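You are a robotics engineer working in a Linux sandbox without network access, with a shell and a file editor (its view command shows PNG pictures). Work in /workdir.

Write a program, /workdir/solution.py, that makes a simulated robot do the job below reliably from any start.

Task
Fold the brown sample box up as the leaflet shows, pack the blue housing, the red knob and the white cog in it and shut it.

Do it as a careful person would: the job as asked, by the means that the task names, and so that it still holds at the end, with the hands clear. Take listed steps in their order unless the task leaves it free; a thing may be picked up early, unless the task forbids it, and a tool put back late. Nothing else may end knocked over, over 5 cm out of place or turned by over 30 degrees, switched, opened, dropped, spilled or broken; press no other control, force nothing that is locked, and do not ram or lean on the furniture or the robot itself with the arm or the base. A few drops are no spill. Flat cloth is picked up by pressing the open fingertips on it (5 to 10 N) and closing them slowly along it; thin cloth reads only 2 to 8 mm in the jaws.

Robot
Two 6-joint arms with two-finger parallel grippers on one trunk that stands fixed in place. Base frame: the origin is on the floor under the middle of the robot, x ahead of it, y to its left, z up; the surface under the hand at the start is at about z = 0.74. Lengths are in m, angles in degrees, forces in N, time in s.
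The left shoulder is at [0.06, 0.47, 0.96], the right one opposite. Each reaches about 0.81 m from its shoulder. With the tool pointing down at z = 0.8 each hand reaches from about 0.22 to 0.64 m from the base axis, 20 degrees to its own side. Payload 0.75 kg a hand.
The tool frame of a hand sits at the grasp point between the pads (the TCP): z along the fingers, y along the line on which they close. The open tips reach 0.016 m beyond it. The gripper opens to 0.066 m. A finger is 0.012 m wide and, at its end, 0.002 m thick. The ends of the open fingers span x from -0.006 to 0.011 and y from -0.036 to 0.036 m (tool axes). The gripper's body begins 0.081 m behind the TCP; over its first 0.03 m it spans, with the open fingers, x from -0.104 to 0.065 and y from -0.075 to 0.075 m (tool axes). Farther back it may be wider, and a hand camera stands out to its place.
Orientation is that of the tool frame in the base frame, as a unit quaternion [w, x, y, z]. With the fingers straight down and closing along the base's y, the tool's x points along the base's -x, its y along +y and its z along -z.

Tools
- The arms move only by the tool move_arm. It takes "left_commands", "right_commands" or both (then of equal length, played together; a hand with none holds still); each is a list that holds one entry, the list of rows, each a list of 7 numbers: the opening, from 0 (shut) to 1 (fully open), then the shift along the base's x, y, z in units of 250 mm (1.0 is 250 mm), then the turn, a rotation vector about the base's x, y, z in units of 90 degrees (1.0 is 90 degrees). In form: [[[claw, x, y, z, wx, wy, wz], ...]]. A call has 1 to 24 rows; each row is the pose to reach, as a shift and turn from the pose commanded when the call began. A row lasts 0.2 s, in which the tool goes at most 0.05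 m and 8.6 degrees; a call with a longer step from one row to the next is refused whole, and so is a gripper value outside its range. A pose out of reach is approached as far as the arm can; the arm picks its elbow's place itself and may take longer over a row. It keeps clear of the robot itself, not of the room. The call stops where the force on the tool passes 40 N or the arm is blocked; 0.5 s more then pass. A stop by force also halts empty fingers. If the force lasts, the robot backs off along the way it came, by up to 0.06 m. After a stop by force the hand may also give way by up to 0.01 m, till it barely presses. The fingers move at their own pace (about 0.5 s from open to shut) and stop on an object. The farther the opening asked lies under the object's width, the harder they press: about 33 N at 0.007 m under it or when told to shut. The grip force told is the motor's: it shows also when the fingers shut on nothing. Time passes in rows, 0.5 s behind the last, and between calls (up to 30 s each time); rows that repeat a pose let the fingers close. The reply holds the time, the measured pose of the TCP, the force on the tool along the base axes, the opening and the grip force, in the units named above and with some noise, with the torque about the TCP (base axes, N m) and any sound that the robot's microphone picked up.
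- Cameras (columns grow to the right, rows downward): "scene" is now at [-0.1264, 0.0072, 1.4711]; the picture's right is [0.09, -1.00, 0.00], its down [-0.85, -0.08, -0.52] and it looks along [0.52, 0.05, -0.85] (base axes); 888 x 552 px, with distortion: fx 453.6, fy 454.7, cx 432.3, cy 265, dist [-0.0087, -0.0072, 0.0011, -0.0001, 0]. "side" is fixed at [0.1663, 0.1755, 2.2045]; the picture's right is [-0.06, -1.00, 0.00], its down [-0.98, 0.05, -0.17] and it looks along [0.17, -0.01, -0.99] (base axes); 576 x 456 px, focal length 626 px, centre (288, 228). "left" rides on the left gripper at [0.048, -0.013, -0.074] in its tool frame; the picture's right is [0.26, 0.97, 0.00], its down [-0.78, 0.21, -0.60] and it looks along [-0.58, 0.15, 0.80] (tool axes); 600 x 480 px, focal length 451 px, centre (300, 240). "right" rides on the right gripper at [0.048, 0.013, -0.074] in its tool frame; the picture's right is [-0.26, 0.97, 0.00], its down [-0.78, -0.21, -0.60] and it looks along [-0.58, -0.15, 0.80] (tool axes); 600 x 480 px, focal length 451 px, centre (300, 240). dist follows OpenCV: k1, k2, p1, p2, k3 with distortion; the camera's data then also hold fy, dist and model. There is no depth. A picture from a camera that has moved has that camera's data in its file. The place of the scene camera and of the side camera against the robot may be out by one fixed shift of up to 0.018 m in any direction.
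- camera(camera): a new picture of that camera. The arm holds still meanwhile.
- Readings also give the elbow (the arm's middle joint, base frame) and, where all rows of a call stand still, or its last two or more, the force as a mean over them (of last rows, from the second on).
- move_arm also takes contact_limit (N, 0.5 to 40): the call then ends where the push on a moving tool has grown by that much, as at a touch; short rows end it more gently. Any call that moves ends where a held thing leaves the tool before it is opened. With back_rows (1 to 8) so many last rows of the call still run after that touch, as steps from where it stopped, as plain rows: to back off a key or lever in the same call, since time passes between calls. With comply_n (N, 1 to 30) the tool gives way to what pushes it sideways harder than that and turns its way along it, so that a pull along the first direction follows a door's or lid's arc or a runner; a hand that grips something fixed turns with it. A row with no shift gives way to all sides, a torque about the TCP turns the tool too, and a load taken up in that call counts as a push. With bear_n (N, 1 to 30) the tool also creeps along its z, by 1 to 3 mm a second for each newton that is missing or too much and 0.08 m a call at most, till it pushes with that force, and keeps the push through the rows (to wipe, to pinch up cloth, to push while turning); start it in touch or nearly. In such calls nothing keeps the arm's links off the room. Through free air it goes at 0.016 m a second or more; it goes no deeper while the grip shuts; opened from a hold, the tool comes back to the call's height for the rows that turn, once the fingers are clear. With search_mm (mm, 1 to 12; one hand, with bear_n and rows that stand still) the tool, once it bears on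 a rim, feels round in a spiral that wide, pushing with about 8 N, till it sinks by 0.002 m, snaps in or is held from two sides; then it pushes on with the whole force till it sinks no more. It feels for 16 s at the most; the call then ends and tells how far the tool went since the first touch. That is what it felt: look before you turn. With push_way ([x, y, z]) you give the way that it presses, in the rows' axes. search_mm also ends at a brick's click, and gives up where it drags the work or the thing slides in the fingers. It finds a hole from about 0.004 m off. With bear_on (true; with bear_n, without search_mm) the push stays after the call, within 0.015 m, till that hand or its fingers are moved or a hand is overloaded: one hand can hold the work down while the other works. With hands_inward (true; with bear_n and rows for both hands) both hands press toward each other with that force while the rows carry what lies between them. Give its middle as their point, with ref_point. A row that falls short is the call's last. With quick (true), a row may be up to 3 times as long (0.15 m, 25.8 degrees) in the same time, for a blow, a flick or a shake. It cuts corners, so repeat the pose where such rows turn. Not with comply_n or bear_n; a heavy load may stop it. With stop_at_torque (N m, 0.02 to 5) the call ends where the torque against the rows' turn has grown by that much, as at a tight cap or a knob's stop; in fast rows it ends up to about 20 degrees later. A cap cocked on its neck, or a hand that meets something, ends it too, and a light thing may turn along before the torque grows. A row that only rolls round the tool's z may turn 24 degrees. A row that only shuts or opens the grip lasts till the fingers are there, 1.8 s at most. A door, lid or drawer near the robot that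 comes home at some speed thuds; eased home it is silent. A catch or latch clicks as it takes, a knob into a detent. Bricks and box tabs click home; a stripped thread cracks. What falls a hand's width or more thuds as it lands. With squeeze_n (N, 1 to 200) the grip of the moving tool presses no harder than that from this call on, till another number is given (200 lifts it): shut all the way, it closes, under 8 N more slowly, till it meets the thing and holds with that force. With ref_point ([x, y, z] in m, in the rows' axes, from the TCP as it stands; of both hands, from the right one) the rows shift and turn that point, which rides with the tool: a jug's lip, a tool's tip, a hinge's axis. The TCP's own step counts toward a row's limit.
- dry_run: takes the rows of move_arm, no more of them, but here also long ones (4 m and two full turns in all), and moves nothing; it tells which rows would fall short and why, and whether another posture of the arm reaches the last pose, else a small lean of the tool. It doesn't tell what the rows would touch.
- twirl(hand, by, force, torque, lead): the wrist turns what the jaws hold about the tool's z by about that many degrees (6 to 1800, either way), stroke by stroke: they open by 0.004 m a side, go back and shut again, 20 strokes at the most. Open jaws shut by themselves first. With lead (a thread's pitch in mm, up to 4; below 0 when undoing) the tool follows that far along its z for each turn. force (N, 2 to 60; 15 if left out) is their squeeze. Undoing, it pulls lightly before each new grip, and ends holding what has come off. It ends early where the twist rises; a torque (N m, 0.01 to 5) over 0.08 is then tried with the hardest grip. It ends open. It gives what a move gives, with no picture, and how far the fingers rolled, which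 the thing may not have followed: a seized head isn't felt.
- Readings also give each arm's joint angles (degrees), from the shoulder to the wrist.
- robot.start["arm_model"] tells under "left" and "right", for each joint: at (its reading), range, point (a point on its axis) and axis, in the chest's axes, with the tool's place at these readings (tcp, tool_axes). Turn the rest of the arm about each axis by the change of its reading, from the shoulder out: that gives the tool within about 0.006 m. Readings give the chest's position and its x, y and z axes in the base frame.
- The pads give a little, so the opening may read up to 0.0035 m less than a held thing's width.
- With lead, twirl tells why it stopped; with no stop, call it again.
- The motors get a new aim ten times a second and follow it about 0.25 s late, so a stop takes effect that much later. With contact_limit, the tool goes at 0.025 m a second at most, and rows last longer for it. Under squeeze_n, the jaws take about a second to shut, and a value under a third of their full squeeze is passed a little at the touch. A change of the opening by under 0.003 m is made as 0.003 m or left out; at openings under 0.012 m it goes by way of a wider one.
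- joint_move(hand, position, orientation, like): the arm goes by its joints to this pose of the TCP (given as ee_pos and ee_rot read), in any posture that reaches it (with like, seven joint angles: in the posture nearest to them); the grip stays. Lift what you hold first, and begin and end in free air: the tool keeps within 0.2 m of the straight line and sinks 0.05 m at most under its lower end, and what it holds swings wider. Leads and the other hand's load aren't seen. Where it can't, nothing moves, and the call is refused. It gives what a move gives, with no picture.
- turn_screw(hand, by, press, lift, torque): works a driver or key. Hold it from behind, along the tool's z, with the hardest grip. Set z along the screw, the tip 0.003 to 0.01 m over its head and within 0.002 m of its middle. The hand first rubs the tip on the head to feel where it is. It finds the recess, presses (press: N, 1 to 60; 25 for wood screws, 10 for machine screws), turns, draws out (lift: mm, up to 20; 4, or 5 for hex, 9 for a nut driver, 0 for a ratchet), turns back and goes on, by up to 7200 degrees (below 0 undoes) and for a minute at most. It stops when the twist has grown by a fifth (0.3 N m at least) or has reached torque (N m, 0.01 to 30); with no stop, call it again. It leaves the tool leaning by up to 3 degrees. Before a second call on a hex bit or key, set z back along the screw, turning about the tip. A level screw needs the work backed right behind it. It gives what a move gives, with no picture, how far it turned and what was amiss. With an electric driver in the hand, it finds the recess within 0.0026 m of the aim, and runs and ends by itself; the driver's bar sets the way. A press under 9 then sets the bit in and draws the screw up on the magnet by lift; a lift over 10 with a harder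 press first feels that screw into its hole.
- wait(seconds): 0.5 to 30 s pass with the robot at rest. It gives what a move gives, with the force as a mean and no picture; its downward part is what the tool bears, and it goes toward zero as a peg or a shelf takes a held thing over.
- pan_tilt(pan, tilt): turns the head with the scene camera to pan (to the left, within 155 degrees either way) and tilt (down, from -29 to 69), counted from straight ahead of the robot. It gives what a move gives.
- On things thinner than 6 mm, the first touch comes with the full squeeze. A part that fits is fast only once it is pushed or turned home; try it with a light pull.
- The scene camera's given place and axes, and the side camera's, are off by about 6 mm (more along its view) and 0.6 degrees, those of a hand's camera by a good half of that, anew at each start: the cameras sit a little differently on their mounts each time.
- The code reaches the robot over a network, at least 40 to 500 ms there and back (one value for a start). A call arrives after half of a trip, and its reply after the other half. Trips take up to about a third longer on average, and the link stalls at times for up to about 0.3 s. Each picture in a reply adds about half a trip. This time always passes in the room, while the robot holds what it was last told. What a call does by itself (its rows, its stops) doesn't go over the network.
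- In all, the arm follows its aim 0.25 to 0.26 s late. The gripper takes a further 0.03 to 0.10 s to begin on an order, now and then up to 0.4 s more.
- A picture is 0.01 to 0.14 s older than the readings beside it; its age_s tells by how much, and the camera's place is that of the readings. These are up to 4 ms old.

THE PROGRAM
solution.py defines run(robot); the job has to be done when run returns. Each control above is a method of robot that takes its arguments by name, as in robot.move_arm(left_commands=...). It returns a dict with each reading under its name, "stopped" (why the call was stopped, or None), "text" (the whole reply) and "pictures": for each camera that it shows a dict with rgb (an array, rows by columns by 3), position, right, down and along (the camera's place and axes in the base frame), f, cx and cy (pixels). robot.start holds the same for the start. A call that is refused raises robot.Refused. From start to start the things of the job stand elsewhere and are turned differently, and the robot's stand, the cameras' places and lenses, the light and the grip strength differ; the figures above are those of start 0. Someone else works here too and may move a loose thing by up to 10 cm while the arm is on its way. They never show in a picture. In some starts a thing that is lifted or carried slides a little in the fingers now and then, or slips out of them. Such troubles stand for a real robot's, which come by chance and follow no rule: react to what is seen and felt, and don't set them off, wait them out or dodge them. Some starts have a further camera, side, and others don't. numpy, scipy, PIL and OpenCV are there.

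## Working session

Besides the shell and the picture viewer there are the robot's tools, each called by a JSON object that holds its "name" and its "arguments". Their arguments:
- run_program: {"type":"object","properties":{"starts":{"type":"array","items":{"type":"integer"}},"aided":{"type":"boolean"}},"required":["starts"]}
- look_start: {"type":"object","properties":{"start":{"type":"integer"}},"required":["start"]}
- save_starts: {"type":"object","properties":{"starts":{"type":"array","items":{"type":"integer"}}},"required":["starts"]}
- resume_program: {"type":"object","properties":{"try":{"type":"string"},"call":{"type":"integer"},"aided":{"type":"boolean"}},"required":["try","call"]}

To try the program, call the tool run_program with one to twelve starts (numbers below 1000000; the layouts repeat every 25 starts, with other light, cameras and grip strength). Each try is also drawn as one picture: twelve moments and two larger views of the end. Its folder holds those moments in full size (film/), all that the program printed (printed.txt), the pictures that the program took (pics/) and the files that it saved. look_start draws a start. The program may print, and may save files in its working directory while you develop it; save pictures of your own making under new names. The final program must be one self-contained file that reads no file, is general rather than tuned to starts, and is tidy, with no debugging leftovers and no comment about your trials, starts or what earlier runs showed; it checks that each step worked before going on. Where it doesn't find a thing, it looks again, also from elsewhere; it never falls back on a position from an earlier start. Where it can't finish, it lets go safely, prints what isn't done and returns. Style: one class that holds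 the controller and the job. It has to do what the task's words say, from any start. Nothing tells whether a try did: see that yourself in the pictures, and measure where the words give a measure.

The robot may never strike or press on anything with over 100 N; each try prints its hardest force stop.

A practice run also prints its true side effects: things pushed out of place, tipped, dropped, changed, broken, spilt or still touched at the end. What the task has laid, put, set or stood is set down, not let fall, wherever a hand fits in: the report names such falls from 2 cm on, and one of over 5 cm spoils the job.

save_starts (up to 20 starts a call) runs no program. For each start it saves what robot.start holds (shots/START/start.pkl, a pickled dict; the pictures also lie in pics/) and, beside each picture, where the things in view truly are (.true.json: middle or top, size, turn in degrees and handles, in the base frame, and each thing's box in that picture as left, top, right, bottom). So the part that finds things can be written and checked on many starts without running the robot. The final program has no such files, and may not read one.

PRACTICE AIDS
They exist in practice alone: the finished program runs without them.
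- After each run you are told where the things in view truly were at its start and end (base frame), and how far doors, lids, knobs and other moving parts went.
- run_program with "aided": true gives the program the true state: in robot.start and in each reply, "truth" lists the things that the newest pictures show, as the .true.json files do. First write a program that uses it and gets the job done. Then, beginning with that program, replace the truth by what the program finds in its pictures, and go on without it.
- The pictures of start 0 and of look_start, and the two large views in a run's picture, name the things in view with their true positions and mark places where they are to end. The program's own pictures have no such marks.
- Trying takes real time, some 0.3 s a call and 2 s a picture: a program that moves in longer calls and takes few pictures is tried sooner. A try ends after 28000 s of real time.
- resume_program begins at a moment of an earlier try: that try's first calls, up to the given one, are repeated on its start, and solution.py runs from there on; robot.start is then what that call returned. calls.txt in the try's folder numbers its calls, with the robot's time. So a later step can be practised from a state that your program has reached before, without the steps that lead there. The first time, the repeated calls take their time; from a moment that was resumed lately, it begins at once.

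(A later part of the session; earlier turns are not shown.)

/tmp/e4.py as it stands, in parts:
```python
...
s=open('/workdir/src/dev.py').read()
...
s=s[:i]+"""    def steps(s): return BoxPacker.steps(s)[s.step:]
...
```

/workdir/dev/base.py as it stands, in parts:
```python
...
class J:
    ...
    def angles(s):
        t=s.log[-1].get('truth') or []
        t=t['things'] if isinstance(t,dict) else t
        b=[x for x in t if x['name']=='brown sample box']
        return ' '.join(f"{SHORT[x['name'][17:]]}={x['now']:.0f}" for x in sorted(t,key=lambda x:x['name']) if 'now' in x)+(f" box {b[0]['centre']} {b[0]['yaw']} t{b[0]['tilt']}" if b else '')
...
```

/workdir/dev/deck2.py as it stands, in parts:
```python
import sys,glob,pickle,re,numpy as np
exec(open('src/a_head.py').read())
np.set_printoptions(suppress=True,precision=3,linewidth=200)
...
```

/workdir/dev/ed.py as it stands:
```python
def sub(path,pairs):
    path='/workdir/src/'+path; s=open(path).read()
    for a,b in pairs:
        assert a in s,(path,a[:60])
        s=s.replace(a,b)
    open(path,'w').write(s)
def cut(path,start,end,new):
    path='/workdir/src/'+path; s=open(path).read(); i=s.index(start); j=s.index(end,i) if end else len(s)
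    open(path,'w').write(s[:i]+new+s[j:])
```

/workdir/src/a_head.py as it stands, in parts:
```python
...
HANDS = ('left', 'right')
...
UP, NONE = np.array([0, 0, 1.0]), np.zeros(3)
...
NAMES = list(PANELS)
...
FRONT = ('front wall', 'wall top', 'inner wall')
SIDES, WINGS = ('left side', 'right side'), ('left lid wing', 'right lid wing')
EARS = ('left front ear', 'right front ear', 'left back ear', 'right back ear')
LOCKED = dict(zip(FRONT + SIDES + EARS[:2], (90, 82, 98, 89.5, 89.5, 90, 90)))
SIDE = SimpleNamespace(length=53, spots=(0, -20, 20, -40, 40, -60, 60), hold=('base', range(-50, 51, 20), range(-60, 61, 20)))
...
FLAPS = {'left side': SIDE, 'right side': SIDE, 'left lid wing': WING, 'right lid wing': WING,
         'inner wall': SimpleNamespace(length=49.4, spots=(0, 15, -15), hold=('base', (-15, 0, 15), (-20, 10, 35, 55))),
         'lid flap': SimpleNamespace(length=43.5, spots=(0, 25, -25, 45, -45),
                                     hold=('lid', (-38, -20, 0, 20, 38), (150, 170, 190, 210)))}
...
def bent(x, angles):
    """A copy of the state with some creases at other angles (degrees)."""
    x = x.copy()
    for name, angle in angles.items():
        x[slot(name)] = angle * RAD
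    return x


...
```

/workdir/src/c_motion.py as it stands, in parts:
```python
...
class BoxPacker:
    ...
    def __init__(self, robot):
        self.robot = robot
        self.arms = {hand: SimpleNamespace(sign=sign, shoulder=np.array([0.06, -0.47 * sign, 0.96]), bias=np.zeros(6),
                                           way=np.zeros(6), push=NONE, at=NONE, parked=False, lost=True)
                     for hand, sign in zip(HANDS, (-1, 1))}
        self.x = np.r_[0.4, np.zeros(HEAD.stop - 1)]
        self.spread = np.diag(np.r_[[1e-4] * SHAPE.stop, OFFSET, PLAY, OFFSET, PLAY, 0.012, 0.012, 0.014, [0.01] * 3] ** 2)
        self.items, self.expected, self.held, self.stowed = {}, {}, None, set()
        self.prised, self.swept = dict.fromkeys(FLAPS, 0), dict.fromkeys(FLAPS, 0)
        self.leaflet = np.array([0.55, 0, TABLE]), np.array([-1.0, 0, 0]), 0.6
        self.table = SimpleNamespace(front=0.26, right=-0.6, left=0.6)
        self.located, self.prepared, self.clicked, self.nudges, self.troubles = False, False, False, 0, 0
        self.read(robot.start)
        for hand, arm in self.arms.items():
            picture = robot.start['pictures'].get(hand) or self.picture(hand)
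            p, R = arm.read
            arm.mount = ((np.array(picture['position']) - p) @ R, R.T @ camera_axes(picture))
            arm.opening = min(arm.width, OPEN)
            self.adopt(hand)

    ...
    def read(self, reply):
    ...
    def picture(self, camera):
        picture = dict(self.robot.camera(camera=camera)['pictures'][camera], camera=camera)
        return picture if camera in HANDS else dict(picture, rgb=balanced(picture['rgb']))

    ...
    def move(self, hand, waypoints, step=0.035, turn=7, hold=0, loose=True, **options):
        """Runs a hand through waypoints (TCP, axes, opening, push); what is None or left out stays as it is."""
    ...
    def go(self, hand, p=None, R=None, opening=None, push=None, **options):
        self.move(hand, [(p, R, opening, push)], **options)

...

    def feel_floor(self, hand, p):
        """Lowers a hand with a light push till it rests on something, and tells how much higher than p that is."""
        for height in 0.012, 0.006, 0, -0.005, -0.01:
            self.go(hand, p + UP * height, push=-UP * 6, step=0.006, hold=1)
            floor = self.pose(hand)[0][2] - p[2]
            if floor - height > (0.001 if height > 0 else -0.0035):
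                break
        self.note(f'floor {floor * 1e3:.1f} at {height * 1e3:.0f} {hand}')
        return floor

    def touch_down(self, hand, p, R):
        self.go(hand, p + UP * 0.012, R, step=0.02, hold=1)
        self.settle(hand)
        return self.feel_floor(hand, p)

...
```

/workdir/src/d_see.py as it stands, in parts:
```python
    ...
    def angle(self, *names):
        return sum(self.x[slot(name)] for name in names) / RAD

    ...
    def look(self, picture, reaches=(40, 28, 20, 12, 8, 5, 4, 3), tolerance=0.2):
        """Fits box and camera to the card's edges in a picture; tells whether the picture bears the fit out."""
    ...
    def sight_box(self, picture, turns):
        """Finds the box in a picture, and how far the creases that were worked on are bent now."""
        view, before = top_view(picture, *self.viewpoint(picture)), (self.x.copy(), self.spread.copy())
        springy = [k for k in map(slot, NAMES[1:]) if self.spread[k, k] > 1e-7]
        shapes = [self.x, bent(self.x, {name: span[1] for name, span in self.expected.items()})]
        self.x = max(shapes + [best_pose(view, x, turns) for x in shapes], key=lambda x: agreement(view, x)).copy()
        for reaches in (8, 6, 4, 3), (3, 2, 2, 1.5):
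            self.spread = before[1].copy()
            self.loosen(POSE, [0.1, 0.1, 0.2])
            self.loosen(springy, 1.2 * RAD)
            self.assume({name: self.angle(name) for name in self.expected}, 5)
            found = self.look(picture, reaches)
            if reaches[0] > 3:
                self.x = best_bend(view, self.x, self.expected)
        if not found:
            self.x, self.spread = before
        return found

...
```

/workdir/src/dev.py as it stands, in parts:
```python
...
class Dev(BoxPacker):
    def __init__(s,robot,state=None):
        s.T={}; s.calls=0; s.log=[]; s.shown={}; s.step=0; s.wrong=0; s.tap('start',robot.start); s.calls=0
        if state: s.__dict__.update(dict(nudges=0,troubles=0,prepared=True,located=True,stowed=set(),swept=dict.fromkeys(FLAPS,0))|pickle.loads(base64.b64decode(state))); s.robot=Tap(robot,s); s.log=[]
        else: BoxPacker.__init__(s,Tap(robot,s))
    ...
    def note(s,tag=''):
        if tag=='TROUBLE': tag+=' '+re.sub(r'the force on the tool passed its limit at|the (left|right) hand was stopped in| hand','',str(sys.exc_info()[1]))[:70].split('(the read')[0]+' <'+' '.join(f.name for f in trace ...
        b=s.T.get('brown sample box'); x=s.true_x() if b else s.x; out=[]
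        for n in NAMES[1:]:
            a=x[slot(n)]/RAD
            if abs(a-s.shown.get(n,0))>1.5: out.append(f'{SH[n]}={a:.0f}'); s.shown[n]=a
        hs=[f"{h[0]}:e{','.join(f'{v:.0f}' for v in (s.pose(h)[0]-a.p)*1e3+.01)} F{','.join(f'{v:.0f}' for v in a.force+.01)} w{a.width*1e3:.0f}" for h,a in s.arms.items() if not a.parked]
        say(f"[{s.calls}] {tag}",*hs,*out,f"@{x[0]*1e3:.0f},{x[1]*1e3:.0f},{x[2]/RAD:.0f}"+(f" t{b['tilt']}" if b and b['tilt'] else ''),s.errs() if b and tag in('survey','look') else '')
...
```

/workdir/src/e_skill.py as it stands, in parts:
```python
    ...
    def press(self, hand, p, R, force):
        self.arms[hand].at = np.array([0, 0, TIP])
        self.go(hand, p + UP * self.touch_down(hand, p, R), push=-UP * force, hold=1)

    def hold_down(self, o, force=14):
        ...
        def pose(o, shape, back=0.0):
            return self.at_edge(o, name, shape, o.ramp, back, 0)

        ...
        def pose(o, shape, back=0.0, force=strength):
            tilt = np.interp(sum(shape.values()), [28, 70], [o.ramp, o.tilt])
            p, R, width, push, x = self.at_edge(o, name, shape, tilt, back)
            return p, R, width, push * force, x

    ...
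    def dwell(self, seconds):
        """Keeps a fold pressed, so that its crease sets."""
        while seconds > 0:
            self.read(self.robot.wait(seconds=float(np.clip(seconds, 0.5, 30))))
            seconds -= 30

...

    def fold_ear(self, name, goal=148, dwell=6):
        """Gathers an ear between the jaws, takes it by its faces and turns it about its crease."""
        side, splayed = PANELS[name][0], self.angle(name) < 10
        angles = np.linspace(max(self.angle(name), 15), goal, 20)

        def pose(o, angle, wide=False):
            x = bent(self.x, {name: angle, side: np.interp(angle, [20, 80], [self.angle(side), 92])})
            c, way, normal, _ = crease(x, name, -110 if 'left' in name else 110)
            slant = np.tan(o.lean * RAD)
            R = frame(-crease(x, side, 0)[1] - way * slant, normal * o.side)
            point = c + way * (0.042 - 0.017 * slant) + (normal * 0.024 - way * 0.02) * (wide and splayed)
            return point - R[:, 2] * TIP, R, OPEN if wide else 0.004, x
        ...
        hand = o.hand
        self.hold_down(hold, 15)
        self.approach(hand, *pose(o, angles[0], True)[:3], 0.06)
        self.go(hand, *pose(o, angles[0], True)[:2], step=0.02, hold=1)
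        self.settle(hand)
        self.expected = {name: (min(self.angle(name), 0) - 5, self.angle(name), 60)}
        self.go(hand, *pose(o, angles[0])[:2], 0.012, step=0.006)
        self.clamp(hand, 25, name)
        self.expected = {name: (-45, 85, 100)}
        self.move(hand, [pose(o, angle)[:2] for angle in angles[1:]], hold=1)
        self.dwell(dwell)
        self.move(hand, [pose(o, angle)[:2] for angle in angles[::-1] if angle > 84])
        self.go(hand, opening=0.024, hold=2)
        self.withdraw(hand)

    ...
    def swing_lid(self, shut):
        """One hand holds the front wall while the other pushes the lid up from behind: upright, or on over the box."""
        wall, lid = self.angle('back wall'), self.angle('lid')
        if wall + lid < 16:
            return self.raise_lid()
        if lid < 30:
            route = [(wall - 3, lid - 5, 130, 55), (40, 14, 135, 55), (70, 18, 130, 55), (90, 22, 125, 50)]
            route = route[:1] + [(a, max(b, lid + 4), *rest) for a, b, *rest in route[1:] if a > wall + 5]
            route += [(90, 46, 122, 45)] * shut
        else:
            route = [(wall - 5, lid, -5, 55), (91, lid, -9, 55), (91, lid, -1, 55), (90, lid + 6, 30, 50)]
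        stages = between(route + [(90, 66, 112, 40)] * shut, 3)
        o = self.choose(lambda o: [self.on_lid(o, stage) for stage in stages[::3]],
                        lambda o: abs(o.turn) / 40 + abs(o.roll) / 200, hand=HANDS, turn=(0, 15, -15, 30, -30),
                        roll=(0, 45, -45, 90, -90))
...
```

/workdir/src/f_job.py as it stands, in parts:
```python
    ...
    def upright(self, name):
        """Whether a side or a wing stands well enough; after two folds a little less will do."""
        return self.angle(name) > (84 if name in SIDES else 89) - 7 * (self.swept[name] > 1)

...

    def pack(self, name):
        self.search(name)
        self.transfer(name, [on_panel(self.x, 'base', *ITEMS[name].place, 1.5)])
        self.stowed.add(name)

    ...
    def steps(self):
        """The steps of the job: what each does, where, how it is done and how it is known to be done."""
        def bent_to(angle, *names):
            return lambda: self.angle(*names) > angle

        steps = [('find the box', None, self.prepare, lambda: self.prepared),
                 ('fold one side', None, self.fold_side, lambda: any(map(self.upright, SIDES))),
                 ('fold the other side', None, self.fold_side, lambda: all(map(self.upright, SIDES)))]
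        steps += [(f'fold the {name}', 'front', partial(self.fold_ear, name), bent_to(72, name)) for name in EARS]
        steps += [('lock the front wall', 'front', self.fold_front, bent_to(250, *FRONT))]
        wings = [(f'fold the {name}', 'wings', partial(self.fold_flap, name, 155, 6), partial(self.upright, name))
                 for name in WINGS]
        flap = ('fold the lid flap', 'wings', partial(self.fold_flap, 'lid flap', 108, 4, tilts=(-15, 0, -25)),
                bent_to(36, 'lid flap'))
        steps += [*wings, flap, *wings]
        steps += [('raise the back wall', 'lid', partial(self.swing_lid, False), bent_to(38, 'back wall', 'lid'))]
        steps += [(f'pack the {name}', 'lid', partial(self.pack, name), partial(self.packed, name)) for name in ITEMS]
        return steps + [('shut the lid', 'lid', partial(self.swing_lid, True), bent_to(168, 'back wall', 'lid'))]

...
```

```bash
cd /workdir && cat src/b_image.py; cat dev/t_see.py dev/ed.py
```

```text
def cut_edges(step=0.004):
    """Points along the blank's cut edges: their panels, flat coordinates and outward normals."""
    rows = []
    for i, outline in enumerate(OUTLINES):
        for a, b in zip(outline, np.roll(outline, -1, 0)):
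            count = max(1, int(np.linalg.norm(b - a) / step))
            normal = unit([b[1] - a[1], a[0] - b[0]])
            points = a + np.outer((np.arange(count) + 0.5) / count, b - a)
            beyond = np.broadcast_to(points + normal * 3e-4, (len(NAMES), count, 2))
            rows += [(i, *p, 0, *normal, 0) for p in points[(flat_depth(beyond) > 0).all(0)]]
    rows = np.array(rows)
    return rows[:, 0].astype(int), rows[:, 1:4], rows[:, 4:]


EDGE_PANELS, EDGE_POINTS, EDGE_NORMALS = cut_edges()


def on_edges(frames, points=EDGE_POINTS):
    return np.einsum('nij,nj->ni', frames[0][EDGE_PANELS], points) + frames[1][EDGE_PANELS]


def first_hit(frames, eye, points):
    """The share of the way from the eye to each point at which card is met, and the panel that is met."""
    turns, shifts = frames
    start = np.einsum('pj,pjk->pk', eye - shifts, turns)[:, None]
    way = (points - eye) @ turns
    slope = np.where(np.abs(way[..., 2]) < 1e-9, 1e-9, way[..., 2])
    share = (np.sign(start[..., 2]) * CARD / 2 - start[..., 2]) / slope
    share[(share <= 0) | (flat_depth(start[..., :2] + share[..., None] * way[..., :2]) > 0)] = np.inf
    return share.min(0), np.where(np.isfinite(share.min(0)), share.argmin(0), -1)


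# ---------------------------------------------------------------- pictures

def camera_axes(picture):
    u, _, vt = np.linalg.svd(np.column_stack([picture['right'], picture['down'], picture['along']]))
    return u @ vt


def project(picture, eye, axes, points):
    d = (points - eye) @ axes
    z = np.maximum(d[:, 2], 1e-3)
    x, y = d[:, 0] / z, d[:, 1] / z
    if picture.get('dist') is not None:
        k1, k2, p1, p2, k3 = picture['dist']
        r2 = np.minimum(x * x + y * y, 3)
        k = 1 + r2 * (k1 + r2 * (k2 + r2 * k3))
        x, y = x * k + 2 * p1 * x * y + p2 * (r2 + 2 * x * x), y * k + p1 * (r2 + 2 * y * y) + 2 * p2 * x * y
    return np.c_[picture['cx'] + picture['f'] * x, picture['cy'] + picture.get('fy', picture['f']) * y]


def rays(picture, axes, pixels):
    lens = np.array([[picture['f'], 0, picture['cx']], [0, picture.get('fy', picture['f']), picture['cy']], [0, 0, 1]])
    dist = np.zeros(5) if picture.get('dist') is None else np.array(picture['dist'], float)
    flat = cv2.undistortPoints(np.array(pixels, float).reshape(-1, 1, 2), lens, dist)
    return np.c_[flat[:, 0], np.ones(len(flat))] @ axes.T


def on_level(eye, ways, height):
    """Where lines from the eye meet a level."""
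    return eye + ways * ((height - eye[2]) / np.minimum(ways[:, 2], -1e-6))[:, None]


def balanced(rgb):
    """A picture without its colour cast, as judged from its darkest parts."""
    pixels = cv2.blur(rgb, (5, 5))[::3, ::3].reshape(-1, 3).astype(float)
    grey = pixels[pixels.sum(1) <= np.percentile(pixels.sum(1), 15)].mean(0) + 1
    return rgb * (grey.mean() / grey)


def tints(rgb):
    """Pictures of what tells the things apart: colours, and the dashed lines that the card's cut edges make."""
    r, g, b = cv2.split(cv2.GaussianBlur(rgb.astype(np.float32), (0, 0), 0.8))
    brown, around = r - b - np.maximum(r + b - 2 * g, 0), cv2.GaussianBlur(r, (0, 0), 1.0)
    busy = cv2.GaussianBlur(np.abs(cv2.GaussianBlur(rgb[..., 0].astype(np.float32), (0, 0), 0.5) - around), (0, 0), 0.8)
    low, high = np.minimum(np.minimum(r, g), b), np.maximum(np.maximum(r, g), b)
    grey = high - low < 0.28 * high
    return SimpleNamespace(
        brown=brown, card=np.clip((brown / (r + g + b + 40) - 0.06) / 0.025, -1, 1),
        line=np.minimum(busy / (around + 10), 0.15), light=low * grey,
        mat=(g > 1.5 * r + 8) & (g > 0.85 * b), housing=(b > 1.8 * r + 12) & (b > 1.3 * g),
        knob=(r > 1.9 * np.maximum(g, b)) & (g < 1.45 * b + 6) & (r > 35))


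def find_edges(image, pixels, normals, reach, mask=None, ridge=False):
    """The steepest fall (or highest ridge) of an image along each normal within reach of each pixel, and its height."""
    steps = np.arange(-reach - 1.5, reach + 1.6, 0.5)
    line = pixels[:, None] + normals[:, None] * steps[None, :, None]
    at = [line[..., 1], line[..., 0]]
    values = map_coordinates(image, at, order=1, cval=np.nan)
    if mask is not None:
        values[map_coordinates(mask, at, order=0) > 0] = np.nan
    fall = np.nan_to_num(values[:, 2:-2] if ridge else values[:, :-4] - values[:, 4:])
    peak, rows = fall.argmax(1), np.arange(len(fall))
    k = np.clip(peak, 1, fall.shape[1] - 2)
    a, b, c = fall[rows, k - 1], fall[rows, k], fall[rows, k + 1]
    shift = steps[k + 2] + 0.25 * np.clip((a - c) / np.minimum(a - 2 * b + c, -1e-6), -1, 1)
    return pixels + normals * shift[:, None], b * (peak == k)


def across_line(tangents):
    return np.c_[tangents[:, 1], -tangents[:, 0]] / (np.linalg.norm(tangents, axis=1)[:, None] + 1e-12)


def match_edges(picture, tint, mask, eye, axes, x, reach):
    """Points of the cut edges, where each is found in the picture, the normals there, and which of them count."""
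    frames = panel_frames(x)
    rim, beyond = on_edges(frames), on_edges(frames, EDGE_POINTS + EDGE_NORMALS * 0.005)
    inner = first_hit(frames, eye, beyond)[1] >= 0
    face = np.sign(((eye - frames[1]) * frames[0][:, :, 2]).sum(1))[EDGE_PANELS]
    points = EDGE_POINTS + np.outer(face * ~inner, UP * CARD / 2)
    facing = ((beyond - rim) * (eye - rim)).sum(1) > 0.3 * 0.005 * np.linalg.norm(eye - rim, axis=1)
    pixels, ahead, outside = [project(picture, eye, axes, on_edges(frames, points + step))
                              for step in (0, np.cross(UP, EDGE_NORMALS) * 1e-4, EDGE_NORMALS * 0.005)]
    normals = across_line(ahead - pixels)
    outward = ((outside - pixels) * normals).sum(1)
    normals *= np.sign(outward)[:, None]
    found, height = find_edges(tint.brown, pixels, normals, reach, mask)
    seen = (height > 12) & ~inner & (np.abs(outward) > 0.5)
    if picture['camera'] not in HANDS:
        line, depth = find_edges(tint.line, pixels, normals, reach, mask, ridge=True)
        found[inner] = line[inner]
        seen |= inner & facing & (depth > 0.035)
    return points, found, normals, seen & ((rim - eye) @ axes[:, 2] > 0.03) & (first_hit(frames, eye, rim)[0] > 0.97)


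def mismatch(picture, tint, mask, eye, axes, x):
    """The share of the box's surroundings in a picture that is card where the state has none, or the other way round."""
    step = 12 if picture['camera'] in HANDS else 4
    rows, columns = np.nonzero(mask[::step, ::step] == 0)
    rows, columns = rows * step, columns * step
    points = on_level(eye, rays(picture, axes, np.c_[columns, rows]), TABLE - CARD)
    near = (np.linalg.norm(points[:, :2] - x[:2], axis=1) < 0.35) & (points[:, 0] > 0.22)
    expected = first_hit(panel_frames(x), eye, points[near])[1] >= 0
    card = tint.card[rows, columns][near]
    return (expected & (card < -0.9)).sum() / (expected.sum() + 200) + (~expected & (card > 0.9)).sum() / (near.sum() + 200)


def robust_fit(residuals, x, prior, information, scale, free):
    for _ in range(3):
        r = residuals(x)
        slopes = np.zeros((len(r), len(x)))
        for k in free:
            slopes[:, k] = (residuals(x + 1e-5 * np.eye(len(x))[k]) - r) / 1e-5
        weight = 1 / (scale ** 2 + r ** 2) / (1 + (r / scale / 2) ** 2)
        total = slopes.T @ (slopes * weight[:, None]) + information
        x = x - np.linalg.solve(total, slopes.T @ (weight * r) + information @ (x - prior))
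    return x, total, r


def finger_edges(width):
    """Points on the fingers' outlines as a hand camera sees them, and the outlines' directions (tool axes)."""
    points, directions, half = [], [], width / 2 / MM + 0.37
    for s in (1, -1):
        a, b, c = np.array([[6.3, s * half, 16], [-4.2, s * half, 16], [6.3, s * (half + 0.84), 16]])
        for p, q, count in ((b, a, 8), (b + [-3.25, 0, -25], b, 12), (c, c + [5.25, s * 10.25, -25], 12)):
            points += [p + t * (q - p) for t in np.linspace(0.15, 0.85, count)]
            directions += [s * unit(q - p)] * count
    return np.array(points) * MM, np.array(directions)


def finger_mask(picture, mount, width):
    mask = np.zeros(picture['rgb'].shape[:2], np.uint8)
    slices = ((16, -4.2, 6.3, 1), (-35, -11, 18, 23), (-50, -13, 28, 35))
    for s in (1, -1):
        hull = np.array([(x, s * (width / 2 / MM + y), z) for z, x0, x1, y1 in slices for x in (x0, x1) for y in (0, y1)])
        cv2.fillConvexPoly(mask, cv2.convexHull(project(picture, *mount, hull * MM).astype(np.int32)), 1)
    return cv2.dilate(mask, np.ones((9, 9)))


def fit_mount(picture, mount, width):
    """Where a hand camera truly sits, from the dark fingers before the card; None if they are not made out."""
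    image = -cv2.GaussianBlur(picture['rgb'][..., 0].astype(np.float32), (0, 0), 1.0)
    points, directions = finger_edges(width)
    information = np.diag(1 / np.array([0.003, 0.003, 0.006, 0.006, 0.006, 0.006]) ** 2)

    def moved(m):
        return mount[0] + mount[1] @ m[:3], mount[1] @ rot(m[3:])

    m = np.zeros(6)
    for reach in (50, 40, 30, 20, 14, 10, 7, 5, 4, 3):
        pixels = project(picture, *moved(m), points)
        normals = across_line(project(picture, *moved(m), points + directions * 1e-4) - pixels)
        found, height = find_edges(image, pixels, normals, reach)
        seen = height > 10
        m, _, r = robust_fit(lambda m: ((project(picture, *moved(m), points) - found) * normals).sum(1)[seen],
                             m, np.zeros(6), information, max(1, reach / 4), range(6))
    return moved(m) if seen.mean() > 0.7 and np.median(np.abs(r)) < 0.8 else None


# ---------------------------------------------------------------- the table seen from above

CELL = 0.002
MAP_X, MAP_Y = np.arange(0.1, 0.9, CELL), np.arange(-0.76, 0.76, CELL)


def top_view(picture, eye, axes):
    """The tints of a picture laid out on the table: rows along x, columns along y."""
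    points = np.stack(np.broadcast_arrays(MAP_X[:, None], MAP_Y, TABLE), -1)
    pixels = project(picture, eye, axes, points.reshape(-1, 3)).astype(np.float32).reshape(*points.shape[:2], 2)
    view = SimpleNamespace(**{key: cv2.remap(image.astype(np.float32), pixels, None, cv2.INTER_LINEAR)
                              for key, image in vars(tints(picture['rgb'])).items()})
    view.eye, view.rim = eye, eye[0] + (DECK[0] - eye[0]) * (eye[2] - TABLE) / (eye[2] - DECK[1]) + 0.008
    view.card[MAP_X < view.rim] = 0
    view.line = (view.line - 0.022) * cv2.erode((view.card > -0.5).astype(np.uint8), np.ones((7, 7)))
    view.dark = np.median(view.light[100:250, 150:-150][view.light[100:250, 150:-150] > 0])
    return view


def cells(eye, points):
    """Where points appear in the top view (column, row)."""
    return (on_level(eye, points - eye, TABLE)[:, 1::-1] - [MAP_Y[0], MAP_X[0]]) / CELL


def silhouette(view, frames):
    mask = np.zeros(view.card.shape, np.uint8)
    for outline, R, t in zip(OUTLINES, *frames):
        cv2.fillConvexPoly(mask, (cells(view.eye, outline @ R[:, :2].T + t) * 8).astype(np.int32), 1, shift=3)
    return mask


def agreement(view, x):
    """How well a state explains the brown area and the dashed lines of a top view."""
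    frames = panel_frames(x)
    rim = on_edges(frames)
    facing = ((on_edges(frames, EDGE_POINTS + EDGE_NORMALS) - rim) * (view.eye - rim)).sum(1) > 0.3
    rim = rim[facing & (rim[:, 2] > TABLE + 0.008)]
    rim = rim[first_hit(frames, view.eye, rim)[0] > 0.99]
    lines = map_coordinates(view.line, cells(view.eye, rim).T[::-1], order=1)
    return view.card[silhouette(view, frames) > 0].sum() + 100 * lines.sum()


def best_pose(view, x, turns):
    """The state with the box turned and shifted to where its silhouette covers the most card."""
    card, found = cv2.copyMakeBorder(view.card[::2, ::2], 50, 0, 0, 0, cv2.BORDER_CONSTANT), []
    for turn in turns:
        y = x.copy()
        y[2] = wrap(x[2] + turn * RAD)
        mask = silhouette(view, panel_frames(y))[::2, ::2]
        column, row, width, height = cv2.boundingRect(mask)
        template = mask[row:row + height, column:column + width].astype(np.float32)
        _, score, _, at = cv2.minMaxLoc(cv2.matchTemplate(card, template, cv2.TM_CCORR))
        y[:2] += np.array([at[1] - 50 - row, at[0] - column]) * 2 * CELL
        found.append((score, y))
    return max(found, key=lambda entry: entry[0])[1]


def best_bend(view, x, spans):
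    """The state with some creases at the angles that the view bears out best, from their (lowest, likely, highest)."""
    step = 3 * len(spans)
    ranges = [np.r_[np.arange(likely, low - 1, -step), np.arange(likely + step, high + 1, step)]
              for low, likely, high in spans.values()]

    def score(angles):
        surprise = sum(min(abs(angle - span[1]), 30) for angle, span in zip(angles, spans.values()))
        return agreement(view, bent(x, dict(zip(spans, angles)))) - surprise

    return bent(x, dict(zip(spans, max(product(*ranges), key=score))))


def find_leaflet(view):
    """The middle of the leaflet's foot, the way it faces and its half width; None if it is not seen."""
    paper = cv2.morphologyEx((view.light > 1.7 * view.dark).astype(np.uint8), cv2.MORPH_CLOSE, np.ones((5, 5)))
    paper[(MAP_X < 0.35) | (MAP_X > 0.78)] = 0
    paper[:, np.abs(MAP_Y) > 0.55] = 0
    contours = cv2.findContours(paper, cv2.RETR_EXTERNAL, cv2.CHAIN_APPROX_SIMPLE)[0]
    hulls = [cv2.convexHull(contour)[:, 0, ::-1] * CELL + [MAP_X[0], MAP_Y[0]] for contour in contours
             if cv2.contourArea(contour) * CELL ** 2 > 0.008]
    if not hulls:
        return None
    hull = min(hulls, key=lambda hull: hull[:, 0].min())
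    hull = cv2.approxPolyDP(hull.astype(np.float32), 0.006, True)[:, 0].astype(float)
    a, b = max(zip(hull, np.roll(hull, -1, 0)), key=lambda side: min(abs(side[0][1] - side[1][1]), 0.2) - sum(side)[0] / 9)
    along = np.r_[(b - a) * np.sign(b[1] - a[1]), 0]
    return np.r_[(a + b) / 2, TABLE], np.cross(UP, unit(along)), np.linalg.norm(along) / 2 + 0.015


def find_table(view):
    """Where there is surely free table: from its bright front edge or the deck's rim on, and between the mats."""
    rows = (MAP_X > view.rim - 0.01) & (MAP_X < 0.32)
    bright = np.percentile(view.light[rows, 180:-180], 60, axis=1) > 1.2 * view.dark
    mats = MAP_Y[view.mat[(MAP_X > 0.28) & (MAP_X < 0.7)].mean(0) > 0.3]
    return SimpleNamespace(front=MAP_X[rows][bright].max() + 0.002 if bright.any() else view.rim - 0.015,
                           right=mats[mats < -0.3].max(initial=-0.6), left=mats[mats > 0.3].min(initial=0.6))


def find_item(name, picture, eye, axes, near=None):
    """An item's middle and heading from its colour and size in a picture; None if it is not seen."""
    tint, kind = tints(picture['rgb']), ITEMS[name]
    dark = np.percentile(tint.light[tint.light > 0], 40)
    mask = (tint.light > 1.65 * dark if name == 'cog' else getattr(tint, name)).astype(np.uint8)
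    best, least = None, 0.45
    for contour in cv2.findContours(mask, cv2.RETR_EXTERNAL, cv2.CHAIN_APPROX_SIMPLE)[0]:
        hull, area = cv2.convexHull(contour), cv2.contourArea(contour)
        if area < 60 or area < 0.7 * cv2.contourArea(hull):
            continue
        column, row, width, height = cv2.boundingRect(hull)
        seen = on_level(eye, rays(picture, axes, hull), TABLE + 0.01)
        centre = (seen.min(0) + seen.max(0)) / 2
        if (tint.mat[max(row - 8, 0):row + height + 8, max(column - 8, 0):column + width + 8].mean() > 0.3
                or not (0.1 < centre[0] < 0.78 and abs(centre[1]) < 0.68) or np.ptp(seen, axis=0).max() > 0.14):
            continue
        blob = seen[:, :2].astype(np.float32)
        for yaw in np.arange(0, 180, 4 if name == 'housing' else 180) * RAD:
            model = on_level(eye, kind.shape @ rot_z(yaw).T + centre - eye, TABLE + 0.01)
            shift = (seen.min(0) + seen.max(0) - model.min(0) - model.max(0)) / 2
            model = cv2.convexHull((model + shift)[:, :2].astype(np.float32) * 1000)
            common = cv2.intersectConvexConvex(model, blob * 1000)[0]
            misfit = 1 - common / (cv2.contourArea(model) + cv2.contourArea(blob * 1000) - common)
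            if near is not None:
                misfit += max(np.linalg.norm(centre - near) - 0.05, 0)
            if misfit < least:
                best, least = SimpleNamespace(centre=centre + shift, yaw=yaw, radius=kind.radius, misfit=misfit), misfit
    return best
"""t_see.py RUN calls...: redo the looks and draw them"""
exec(open('/workdir/dev/data.py').read())
def errs(x,T):
    d=x[SHAPE]-true_x(T)[SHAPE]
    return f"err {d[0]*1e3:.0f},{d[1]*1e3:.0f},{wrap(d[2])/RAD:.1f} "+' '.join(f'{SH[n]}{d[slot(n)]/RAD:+.0f}' for n in NAMES[1:] if abs(d[slot(n)])>3*RAD)
if __name__=='__main__':
    ims=[]
    for a in sys.argv[1:]:
        if '_' in a: run=a; continue
        for c,p,T,S,e in shots('runs/'+run):
            if e['call']==int(a):
                j=job(S); print(run,a,c,j.expected,end=' ')
                print(j.sight_box(p,range(-45,46,3)) if c=='scene' else j.look(p),errs(j.x,T),round(j.wrong,2)); ims.append(draw(j,p))
    mont([i if i.shape[0]==480 else cv2.copyMakeBorder(i,0,80,0,0,0) for i in ims],'v/m.png',min(3,len(ims)),0.8)
def sub(path,pairs):
    path='/workdir/src/'+path; s=open(path).read()
    for a,b in pairs:
        assert a in s,(path,a[:60])
        s=s.replace(a,b)
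    open(path,'w').write(s)
def cut(path,start,end,new):
    path='/workdir/src/'+path; s=open(path).read(); i=s.index(start); j=s.index(end,i) if end else len(s)
    open(path,'w').write(s[:i]+new+s[j:])
```

```bash
cd /workdir && diff src_v8/c_motion.py src/c_motion.py | grep '^<' ; diff src_v8/e_skill.py src/e_skill.py | grep '^<' | head -50; echo; for R in 074 075; do grep -h 'at edge' runs/${R}_*/notes.txt | grep -oE '[lr]:e[^ ]* F[^ ]* w6[0-9]' | cut -d' ' -f1 | cut -c4- | tr '\n' ' '; echo; done
```

```text
<         self.x = np.zeros(35)
<         self.x[0] = 0.4
<         self.spread = np.diag(np.r_[[1e-4] * 17, [0.01, 0.015, 0.015, 0.03, 0.03, 0.05] * 2,
<                                     0.012, 0.012, 0.014, 0.01, 0.01, 0.01] ** 2)
<         return forward(arm, arm.q + self.x[JOINTS[hand]])
<         q = inverse(arm, p, R) - self.x[JOINTS[hand]]
<     def feel_floor(self, hand):
<         """Presses lightly down and tells how much higher than thought the hand comes to rest."""
<         self.go(hand, push=-UP * 6, hold=1)
<         return self.pose(hand)[0][2] - self.arms[hand].p[2]
<                            others, 0.004, limit, hand=[hand], spot=range(len(spots)),
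<         p, R = self.holding(o)
<         self.go(hand, p + UP * 0.008, R, step=0.02, hold=1)
<         self.settle(hand)
<         self.arms[hand].at = np.array([0, 0, TIP])
<         self.move(hand, [(p,), (None, None, None, -UP * force)], step=0.005, hold=1)
<         self.go(hand, p + UP * 0.007, R, step=0.02, hold=1)
<         self.settle(hand)
<         arm.at = np.array([0, o.side * OPEN / 2, TIP])
<         self.go(hand, p, step=0.005)
<         if p[2] - tip_at(NONE, R, o.side * OPEN / 2)[2] < TABLE + 0.002:
<             o.floor = self.feel_floor(hand)
<         p, R = self.nudging(o, shares[0])
<         self.go(hand, p + UP * 0.007, R, step=0.02, hold=1)
<         self.settle(hand)
<         self.go(hand, p, step=0.005)
<         height = lift = self.feel_floor(hand) + 1.2 * MM
<             return tip_at(on_panel(self.x, 'base', 0, -75, 54.7), R), R
<         p, R = pose(o)
<         self.go(hand, p + UP * 0.008, R, step=0.02, hold=1)
<         self.settle(hand)
<         self.arms[hand].at = np.array([0, 0, TIP])
<         self.move(hand, [(p,), (None, None, None, -UP * 12)], step=0.005, hold=1)
<         self.go(hand, p, step=0.012)
<         floor = self.feel_floor(hand)
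<         self.note(f'floor {floor * 1e3:.0f}')
<         self.carry(hand, item, spots[o.spot], *pose(o, spots[o.spot]))
<         self.set_down(hand)
<         self.go(hand, p1, step=0.012, hold=1, loose=False)
<     def set_down(self, hand):
<         self.rise(hand, self.feel_floor(hand) + MM, hold=1)

-2,1,1 -5,1,-0 2,-2,-0 -0,-2,0 -1,1,0 -3,0,0 -4,-1,0 -1,-0,0 1,-4,-0 -4,-0,0 -0,2,0 1,3,-0 2,2,-0 0,2,-0 2,8,0 -1,-0,-0 -8,-3,-0 2,-5,-0 0,-1,0 1,3,-0 0,-0,0 1,0,0 1,-2,-0 -0,0,1 2,9,-0 -1,-2,0 1,-3,0 1,-1,-1 -3,0,-1 -1,-1,0 -1,2,-0 -3,1,0 -1,2,0 -9,-1,-0 -1,0,0 -0,-2,-1 -1,0,0 -3,-0,-0 -6,-2,-0 -0,-0,0 0,0,-0 -4,-1,-0 -1,1,0 -3,-1,-0 -1,1,0 -5,-3,-0 -4,1,-1 -6,1,-0 -1,0,0 -1,-0,0 1,1,0 -1,-1,0 -2,1,-0 -8,0,0 -1,-1,-0 2,3,0 
4,3,0 -0,2,0 -1,-0,0 0,-1,0 1,2,-0 -2,1,0 -1,-1,0 1,4,0 -3,1,0 -3,-2,0 -0,3,0 1,7,-0 -2,-3,0 -0,1,-0 -3,-1,-0 -1,-2,-0 17,10,-5 1,4,-0 2,-4,0 -1,1,-0 1,-2,0 -4,-1,0 -0,-1,-0 -1,1,-0 -4,1,-0 -1,1,0 -12,2,-0 -3,-14,-1 -1,-8,-1 18,-13,-4 20,-11,-3 6,-2,2 1,-5,-1 -0,3,0 0,5,0 -1,1,0 1,-4,-0 -4,-1,-0 -1,-1,0 0,1,0 -0,-4,0 
```

```bash
cd /workdir && cp -r src src_v9 && python3 - <<'E'
exec(open('/workdir/dev/ed.py').read())
cut('c_motion.py','    def feel_floor','    def touch_down','''    def feel_floor(self, hand, p):
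        """Lowers a hand, at last with a light push, till it rests on something; tells how much higher than p that is."""
        for height, force in (0.006, 0), (0, 0), (0, 6), (-0.005, 6), (-0.01, 6):
            self.go(hand, p + UP * height, push=-UP * force, step=0.005, hold=1)
            floor = self.pose(hand)[0][2] - p[2]
            if floor - height > (-0.0035 if force else 0.005):
                break
        self.note(f'floor {floor * 1e3:.1f} at {height * 1e3:.0f}/{force} {hand}')
        return floor

''')
sub('e_skill.py',[('''        self.go(hand, p + UP * self.touch_down(hand, p, R), push=-UP * force, hold=1)
''','''        p = p + UP * self.touch_down(hand, p, R)
        self.move(hand, [(p, R, None, -UP * part) for part in np.linspace(6, force - min(self.troubles, 3), 4)[1:]], hold=1)
        self.note('held')
'''),
("def fold_ear(self, name, goal=148, dwell=6):","def fold_ear(self, name):"),
("np.linspace(max(self.angle(name), 15), goal, 20)","np.linspace(max(self.angle(name), 15), 152 if name in BACK_EARS else 148, 20)"),
('''        self.expected = {name: (-45, 85, 100)}
        self.move(hand, [pose(o, angle)[:2] for angle in angles[1:]], hold=1)
        self.dwell(dwell)
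''','''        self.expected = {name: (-45, 85, 100)}
        self.swept[name] += 1
        self.move(hand, [pose(o, angle)[:2] for angle in angles[1:]], hold=1)
        self.dwell(6)
'''),
("        if lid < 30:\n","        if lid < 30 or wall < 25:\n"),
])
sub('a_head.py',[("EARS = ('left front ear', 'right front ear', 'left back ear', 'right back ear')\nLOCKED = dict(zip(FRONT + SIDES + EARS[:2], (90, 82, 98, 89.5, 89.5, 90, 90)))",
"FRONT_EARS, BACK_EARS = ('left front ear', 'right front ear'), ('left back ear', 'right back ear')\nEARS = FRONT_EARS + BACK_EARS\nLOCKED = dict(zip(FRONT + SIDES + FRONT_EARS, (90, 82, 98, 89.5, 89.5, 90, 90)))\nUPRIGHT = {name: angle for names, angle in ((SIDES, 84), (FRONT_EARS, 74), (BACK_EARS, 81), (WINGS, 89)) for name in names}")])
sub('c_motion.py',[("dict.fromkeys(FLAPS, 0), dict.fromkeys(FLAPS, 0)","dict.fromkeys(NAMES, 0), dict.fromkeys(NAMES, 0)")])
sub('dev.py',[("swept=dict.fromkeys(FLAPS,0))|pickle.loads(base64.b64decode(state)));","swept={})|pickle.loads(base64.b64decode(state))); s.swept=dict.fromkeys(NAMES,0)|s.swept;")])
sub('f_job.py',[('''        """Whether a side or a wing stands well enough; after two folds a little less will do."""
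        return self.angle(name) > (84 if name in SIDES else 89) - 7 * (self.swept[name] > 1)''','''        """Whether a side, an ear or a wing stands well enough; after two folds a little less will do."""
        return self.angle(name) > UPRIGHT[name] - 7 * (self.swept[name] > 1)'''),
("partial(self.fold_ear, name), bent_to(72, name))","partial(self.fold_ear, name), partial(self.upright, name))"),
('''    def pack(self, name):''','''    def raise_back(self):
        """Bends the back wall up. Where only the lid has given way, an ear lies over the wall and is folded again."""
        ear = min(BACK_EARS, key=self.angle)
        if self.angle('lid') > max(self.angle('back wall'), 12) and self.angle(ear) < 84 and self.swept[ear] < 3:
            self.fold_ear(ear)
        else:
            self.swing_lid(False)

    def pack(self, name):'''),
("        steps += [('raise the back wall', 'lid', partial(self.swing_lid, False), bent_to(38, 'back wall', 'lid'))]",
"        steps += [('raise the back wall', 'lid', self.raise_back, bent_to(32, 'back wall'))]"),
])
sub('d_see.py',[("        shapes = [self.x, bent(self.x, {name: span[1] for name, span in self.expected.items()})]",
"        shapes = [self.x] + [bent(self.x, dict(zip(self.expected, angles))) for angles in zip(*self.expected.values())]"),
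("found = self.look(picture, reaches)","found = self.look(picture, reaches, 0.08 if picture['camera'] in HANDS else 0.2)")])
sub('b_image.py',[('''    card = tint.card[rows, columns][near]
''','''    card = tint.card[rows, columns][near]
    if expected.sum() < 150:
        return 1.0
''')])
E
cat dev/data.py; cat dev/t_fit.py; grep -h -oE ' (bw|lid|lbe|rbe)[+-][0-9]+' runs/074_*/notes.txt runs/075_start{27,28,31,55,59}/notes.txt | sort | uniq -c | tr '\n' ' '
```

```text
import sys,glob,pickle,json,os
sys.path.insert(0,'/workdir/dev')
exec(''.join(open(f).read() for f in sorted(glob.glob('/workdir/src/[a-f]_*.py'))))
from mont import mont
np.set_printoptions(suppress=True,linewidth=200,precision=3)
def shots(run):
    """camera calls of a run: (camera, picture, truth dict, state dict, log entry)"""
    L=[e for e in pickle.load(open(run+'/log.pkl','rb')) if e['state'] is not None]
    fs=sorted([f for f in glob.glob(run+'/pics/*.png') if not os.path.basename(f).startswith('000')],key=lambda f:int(os.path.basename(f).split('_')[0]))[-len(L):]
    for e,f in zip(L,fs):
        (c,p),=e['cams'].items(); assert c in f,(c,f)
        rgb=cv2.imread(f)[...,::-1].copy()
        yield c,dict(p,rgb=rgb if c in HANDS else balanced(rgb),file=f,camera=c),e['T'],pickle.loads(e['state']),e
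def true_x(T):
    x=np.zeros(47); b=T['brown sample box']; x[:3]=[*b['centre'][:2],b['yaw']*RAD]
    for n,t in T.items():
        if 'now' in t: x[slot(n[17:])]=t['now']*RAD
    return x

def job(S=None):
    j=BoxPacker.__new__(BoxPacker); j.__dict__.update(S or {}); return j
def draw(j,p,x=None,crop=None,scale=1):
    x=j.x if x is None else x; eye,axes=j.viewpoint(p,x); fr=panel_frames(x); rim=on_edges(fr)
    ok=(first_hit(fr,eye,rim)[0]>.97)&((rim-eye)@axes[:,2]>.02); px=project(p,eye,axes,rim)[ok]
    im=np.clip(p['rgb'],0,255).astype(np.uint8)[...,::-1]
    if p['camera']=='scene':
        c=project(p,eye,axes,on_panel(x,'base',0,60)[None])[0].astype(int); o=np.array([max(c[0]-150,0),max(c[1]-120,0)])
        im=cv2.resize(im[o[1]:o[1]+200,o[0]:o[0]+300],None,fx=2,fy=2,interpolation=cv2.INTER_CUBIC); px=(px-o+.5)*2-.5
    im=im.copy()
    for q in px[np.abs(px).max(1)<3000]: cv2.circle(im,(int(round(q[0])),int(round(q[1]))),0 if p['camera']=='scene' else 2,(0,255,0),-1)
    return im
SH={'left front ear':'lfe','right front ear':'rfe','left back ear':'lbe','right back ear':'rbe','left side':'ls','right side':'rs','front wall':'fw','wall top':'wt','inner wall':'iw','back wall':'bw','lid':'lid','left lid wing':'lw','right lid wing':'rw','lid flap':'fl'}
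"""refit every hand look with the true box and a loose prior"""
exec(open('/workdir/dev/data.py').read())
from multiprocessing import Pool
import copy
def quality(j,p):
    tint,mask=tints(p['rgb']),j.hidden(p); eye,axes=j.viewpoint(p)
    pts,found,nrm,seen=match_edges(p,tint,mask,eye,axes,j.x,4)
    r=((project(p,eye,axes,on_edges(panel_frames(j.x),pts))-found)*nrm).sum(1)[seen]
    return int((np.abs(r)<1.5).sum()),mismatch(p,tint,mask,eye,axes,j.x)
def one(run):
    out=[]; first={}
    L=pickle.load(open(run+'/log.pkl','rb'))
    sh=list(shots(run))
    for i,(c,p,T,S,e) in enumerate(sh):
        if c not in HANDS or 'brown sample box' not in T or e['call']<13 or i+1>=len(sh): continue
        j=job(copy.deepcopy(S)); j.loosen(POSE,0)
        ok=j.look(p); n0,m0=quality(j,p)
        rel0=(j.pose(c)[0]-on_panel(j.x,'base',0,0))@rot_z(j.x[2]); x0=j.x.copy()
        best=None
        for k,reach in enumerate([(70,55,40,28,20,12,8,5,4,3),(12,8,5,4,3),(40,28,20,12,8,5,4,3)]):
            t=job(copy.deepcopy(S)); t.x[SHAPE]=true_x(T)[SHAPE]
            if k==1: t.x[JOINTS[c]]=x0[JOINTS[c]]
            t.spread=np.diag(np.r_[[1e-4]*17,[0.012,0.012,0.012,0.03,0.03,0.05]*2,[.01]*6]**2)
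            t.look(p,reach,1); q=quality(t,p)
            if best is None or q[0]>best[0][0]: best=q,t
        (n1,m1),t=best
        rel1=(t.pose(c)[0]-on_panel(t.x,'base',0,0))@rot_z(t.x[2])
        J=forward(t.arms[c],t.arms[c].q,True)[:3]; sd=np.sqrt(np.diag(J@t.spread[JOINTS[c],JOINTS[c]]@J.T))
        out.append(dict(run=run,call=e['call'],hand=c,q=t.arms[c].q,off=t.x[JOINTS[c]],sdq=np.sqrt(np.diag(t.spread)[JOINTS[c]]),cov=t.spread[JOINTS[c],JOINTS[c]],est=x0[JOINTS[c]],d=rel0-rel1,sd=sd,n0=n0,n1=n1,m0=m0,m1=m1,w=t.arms[c].width,ok=ok))
    return out
if __name__=='__main__':
    with Pool(4) as P: R=sum(P.map(one,sorted(glob.glob('runs/074_*'))),[])
    pickle.dump(R,open('/tmp/fit.pkl','wb')); print(len(R))
      3  bw-10       1  bw-11       5  bw-4       3  bw-5       3  bw-6       1  bw-62       4  bw-7       3  bw-8       4  bw-9       9  lbe+4       9  lbe+5       3  lbe+6       1  lbe+7       1  lbe-13       3  lbe-4       3  lbe-5       2  lbe-6       1  lid+10       1  lid+11       5  lid+4      10  lid+5       4  lid+6       5  lid+7       5  lid+8       3  lid+9      13  rbe-4      14  rbe-5 
```

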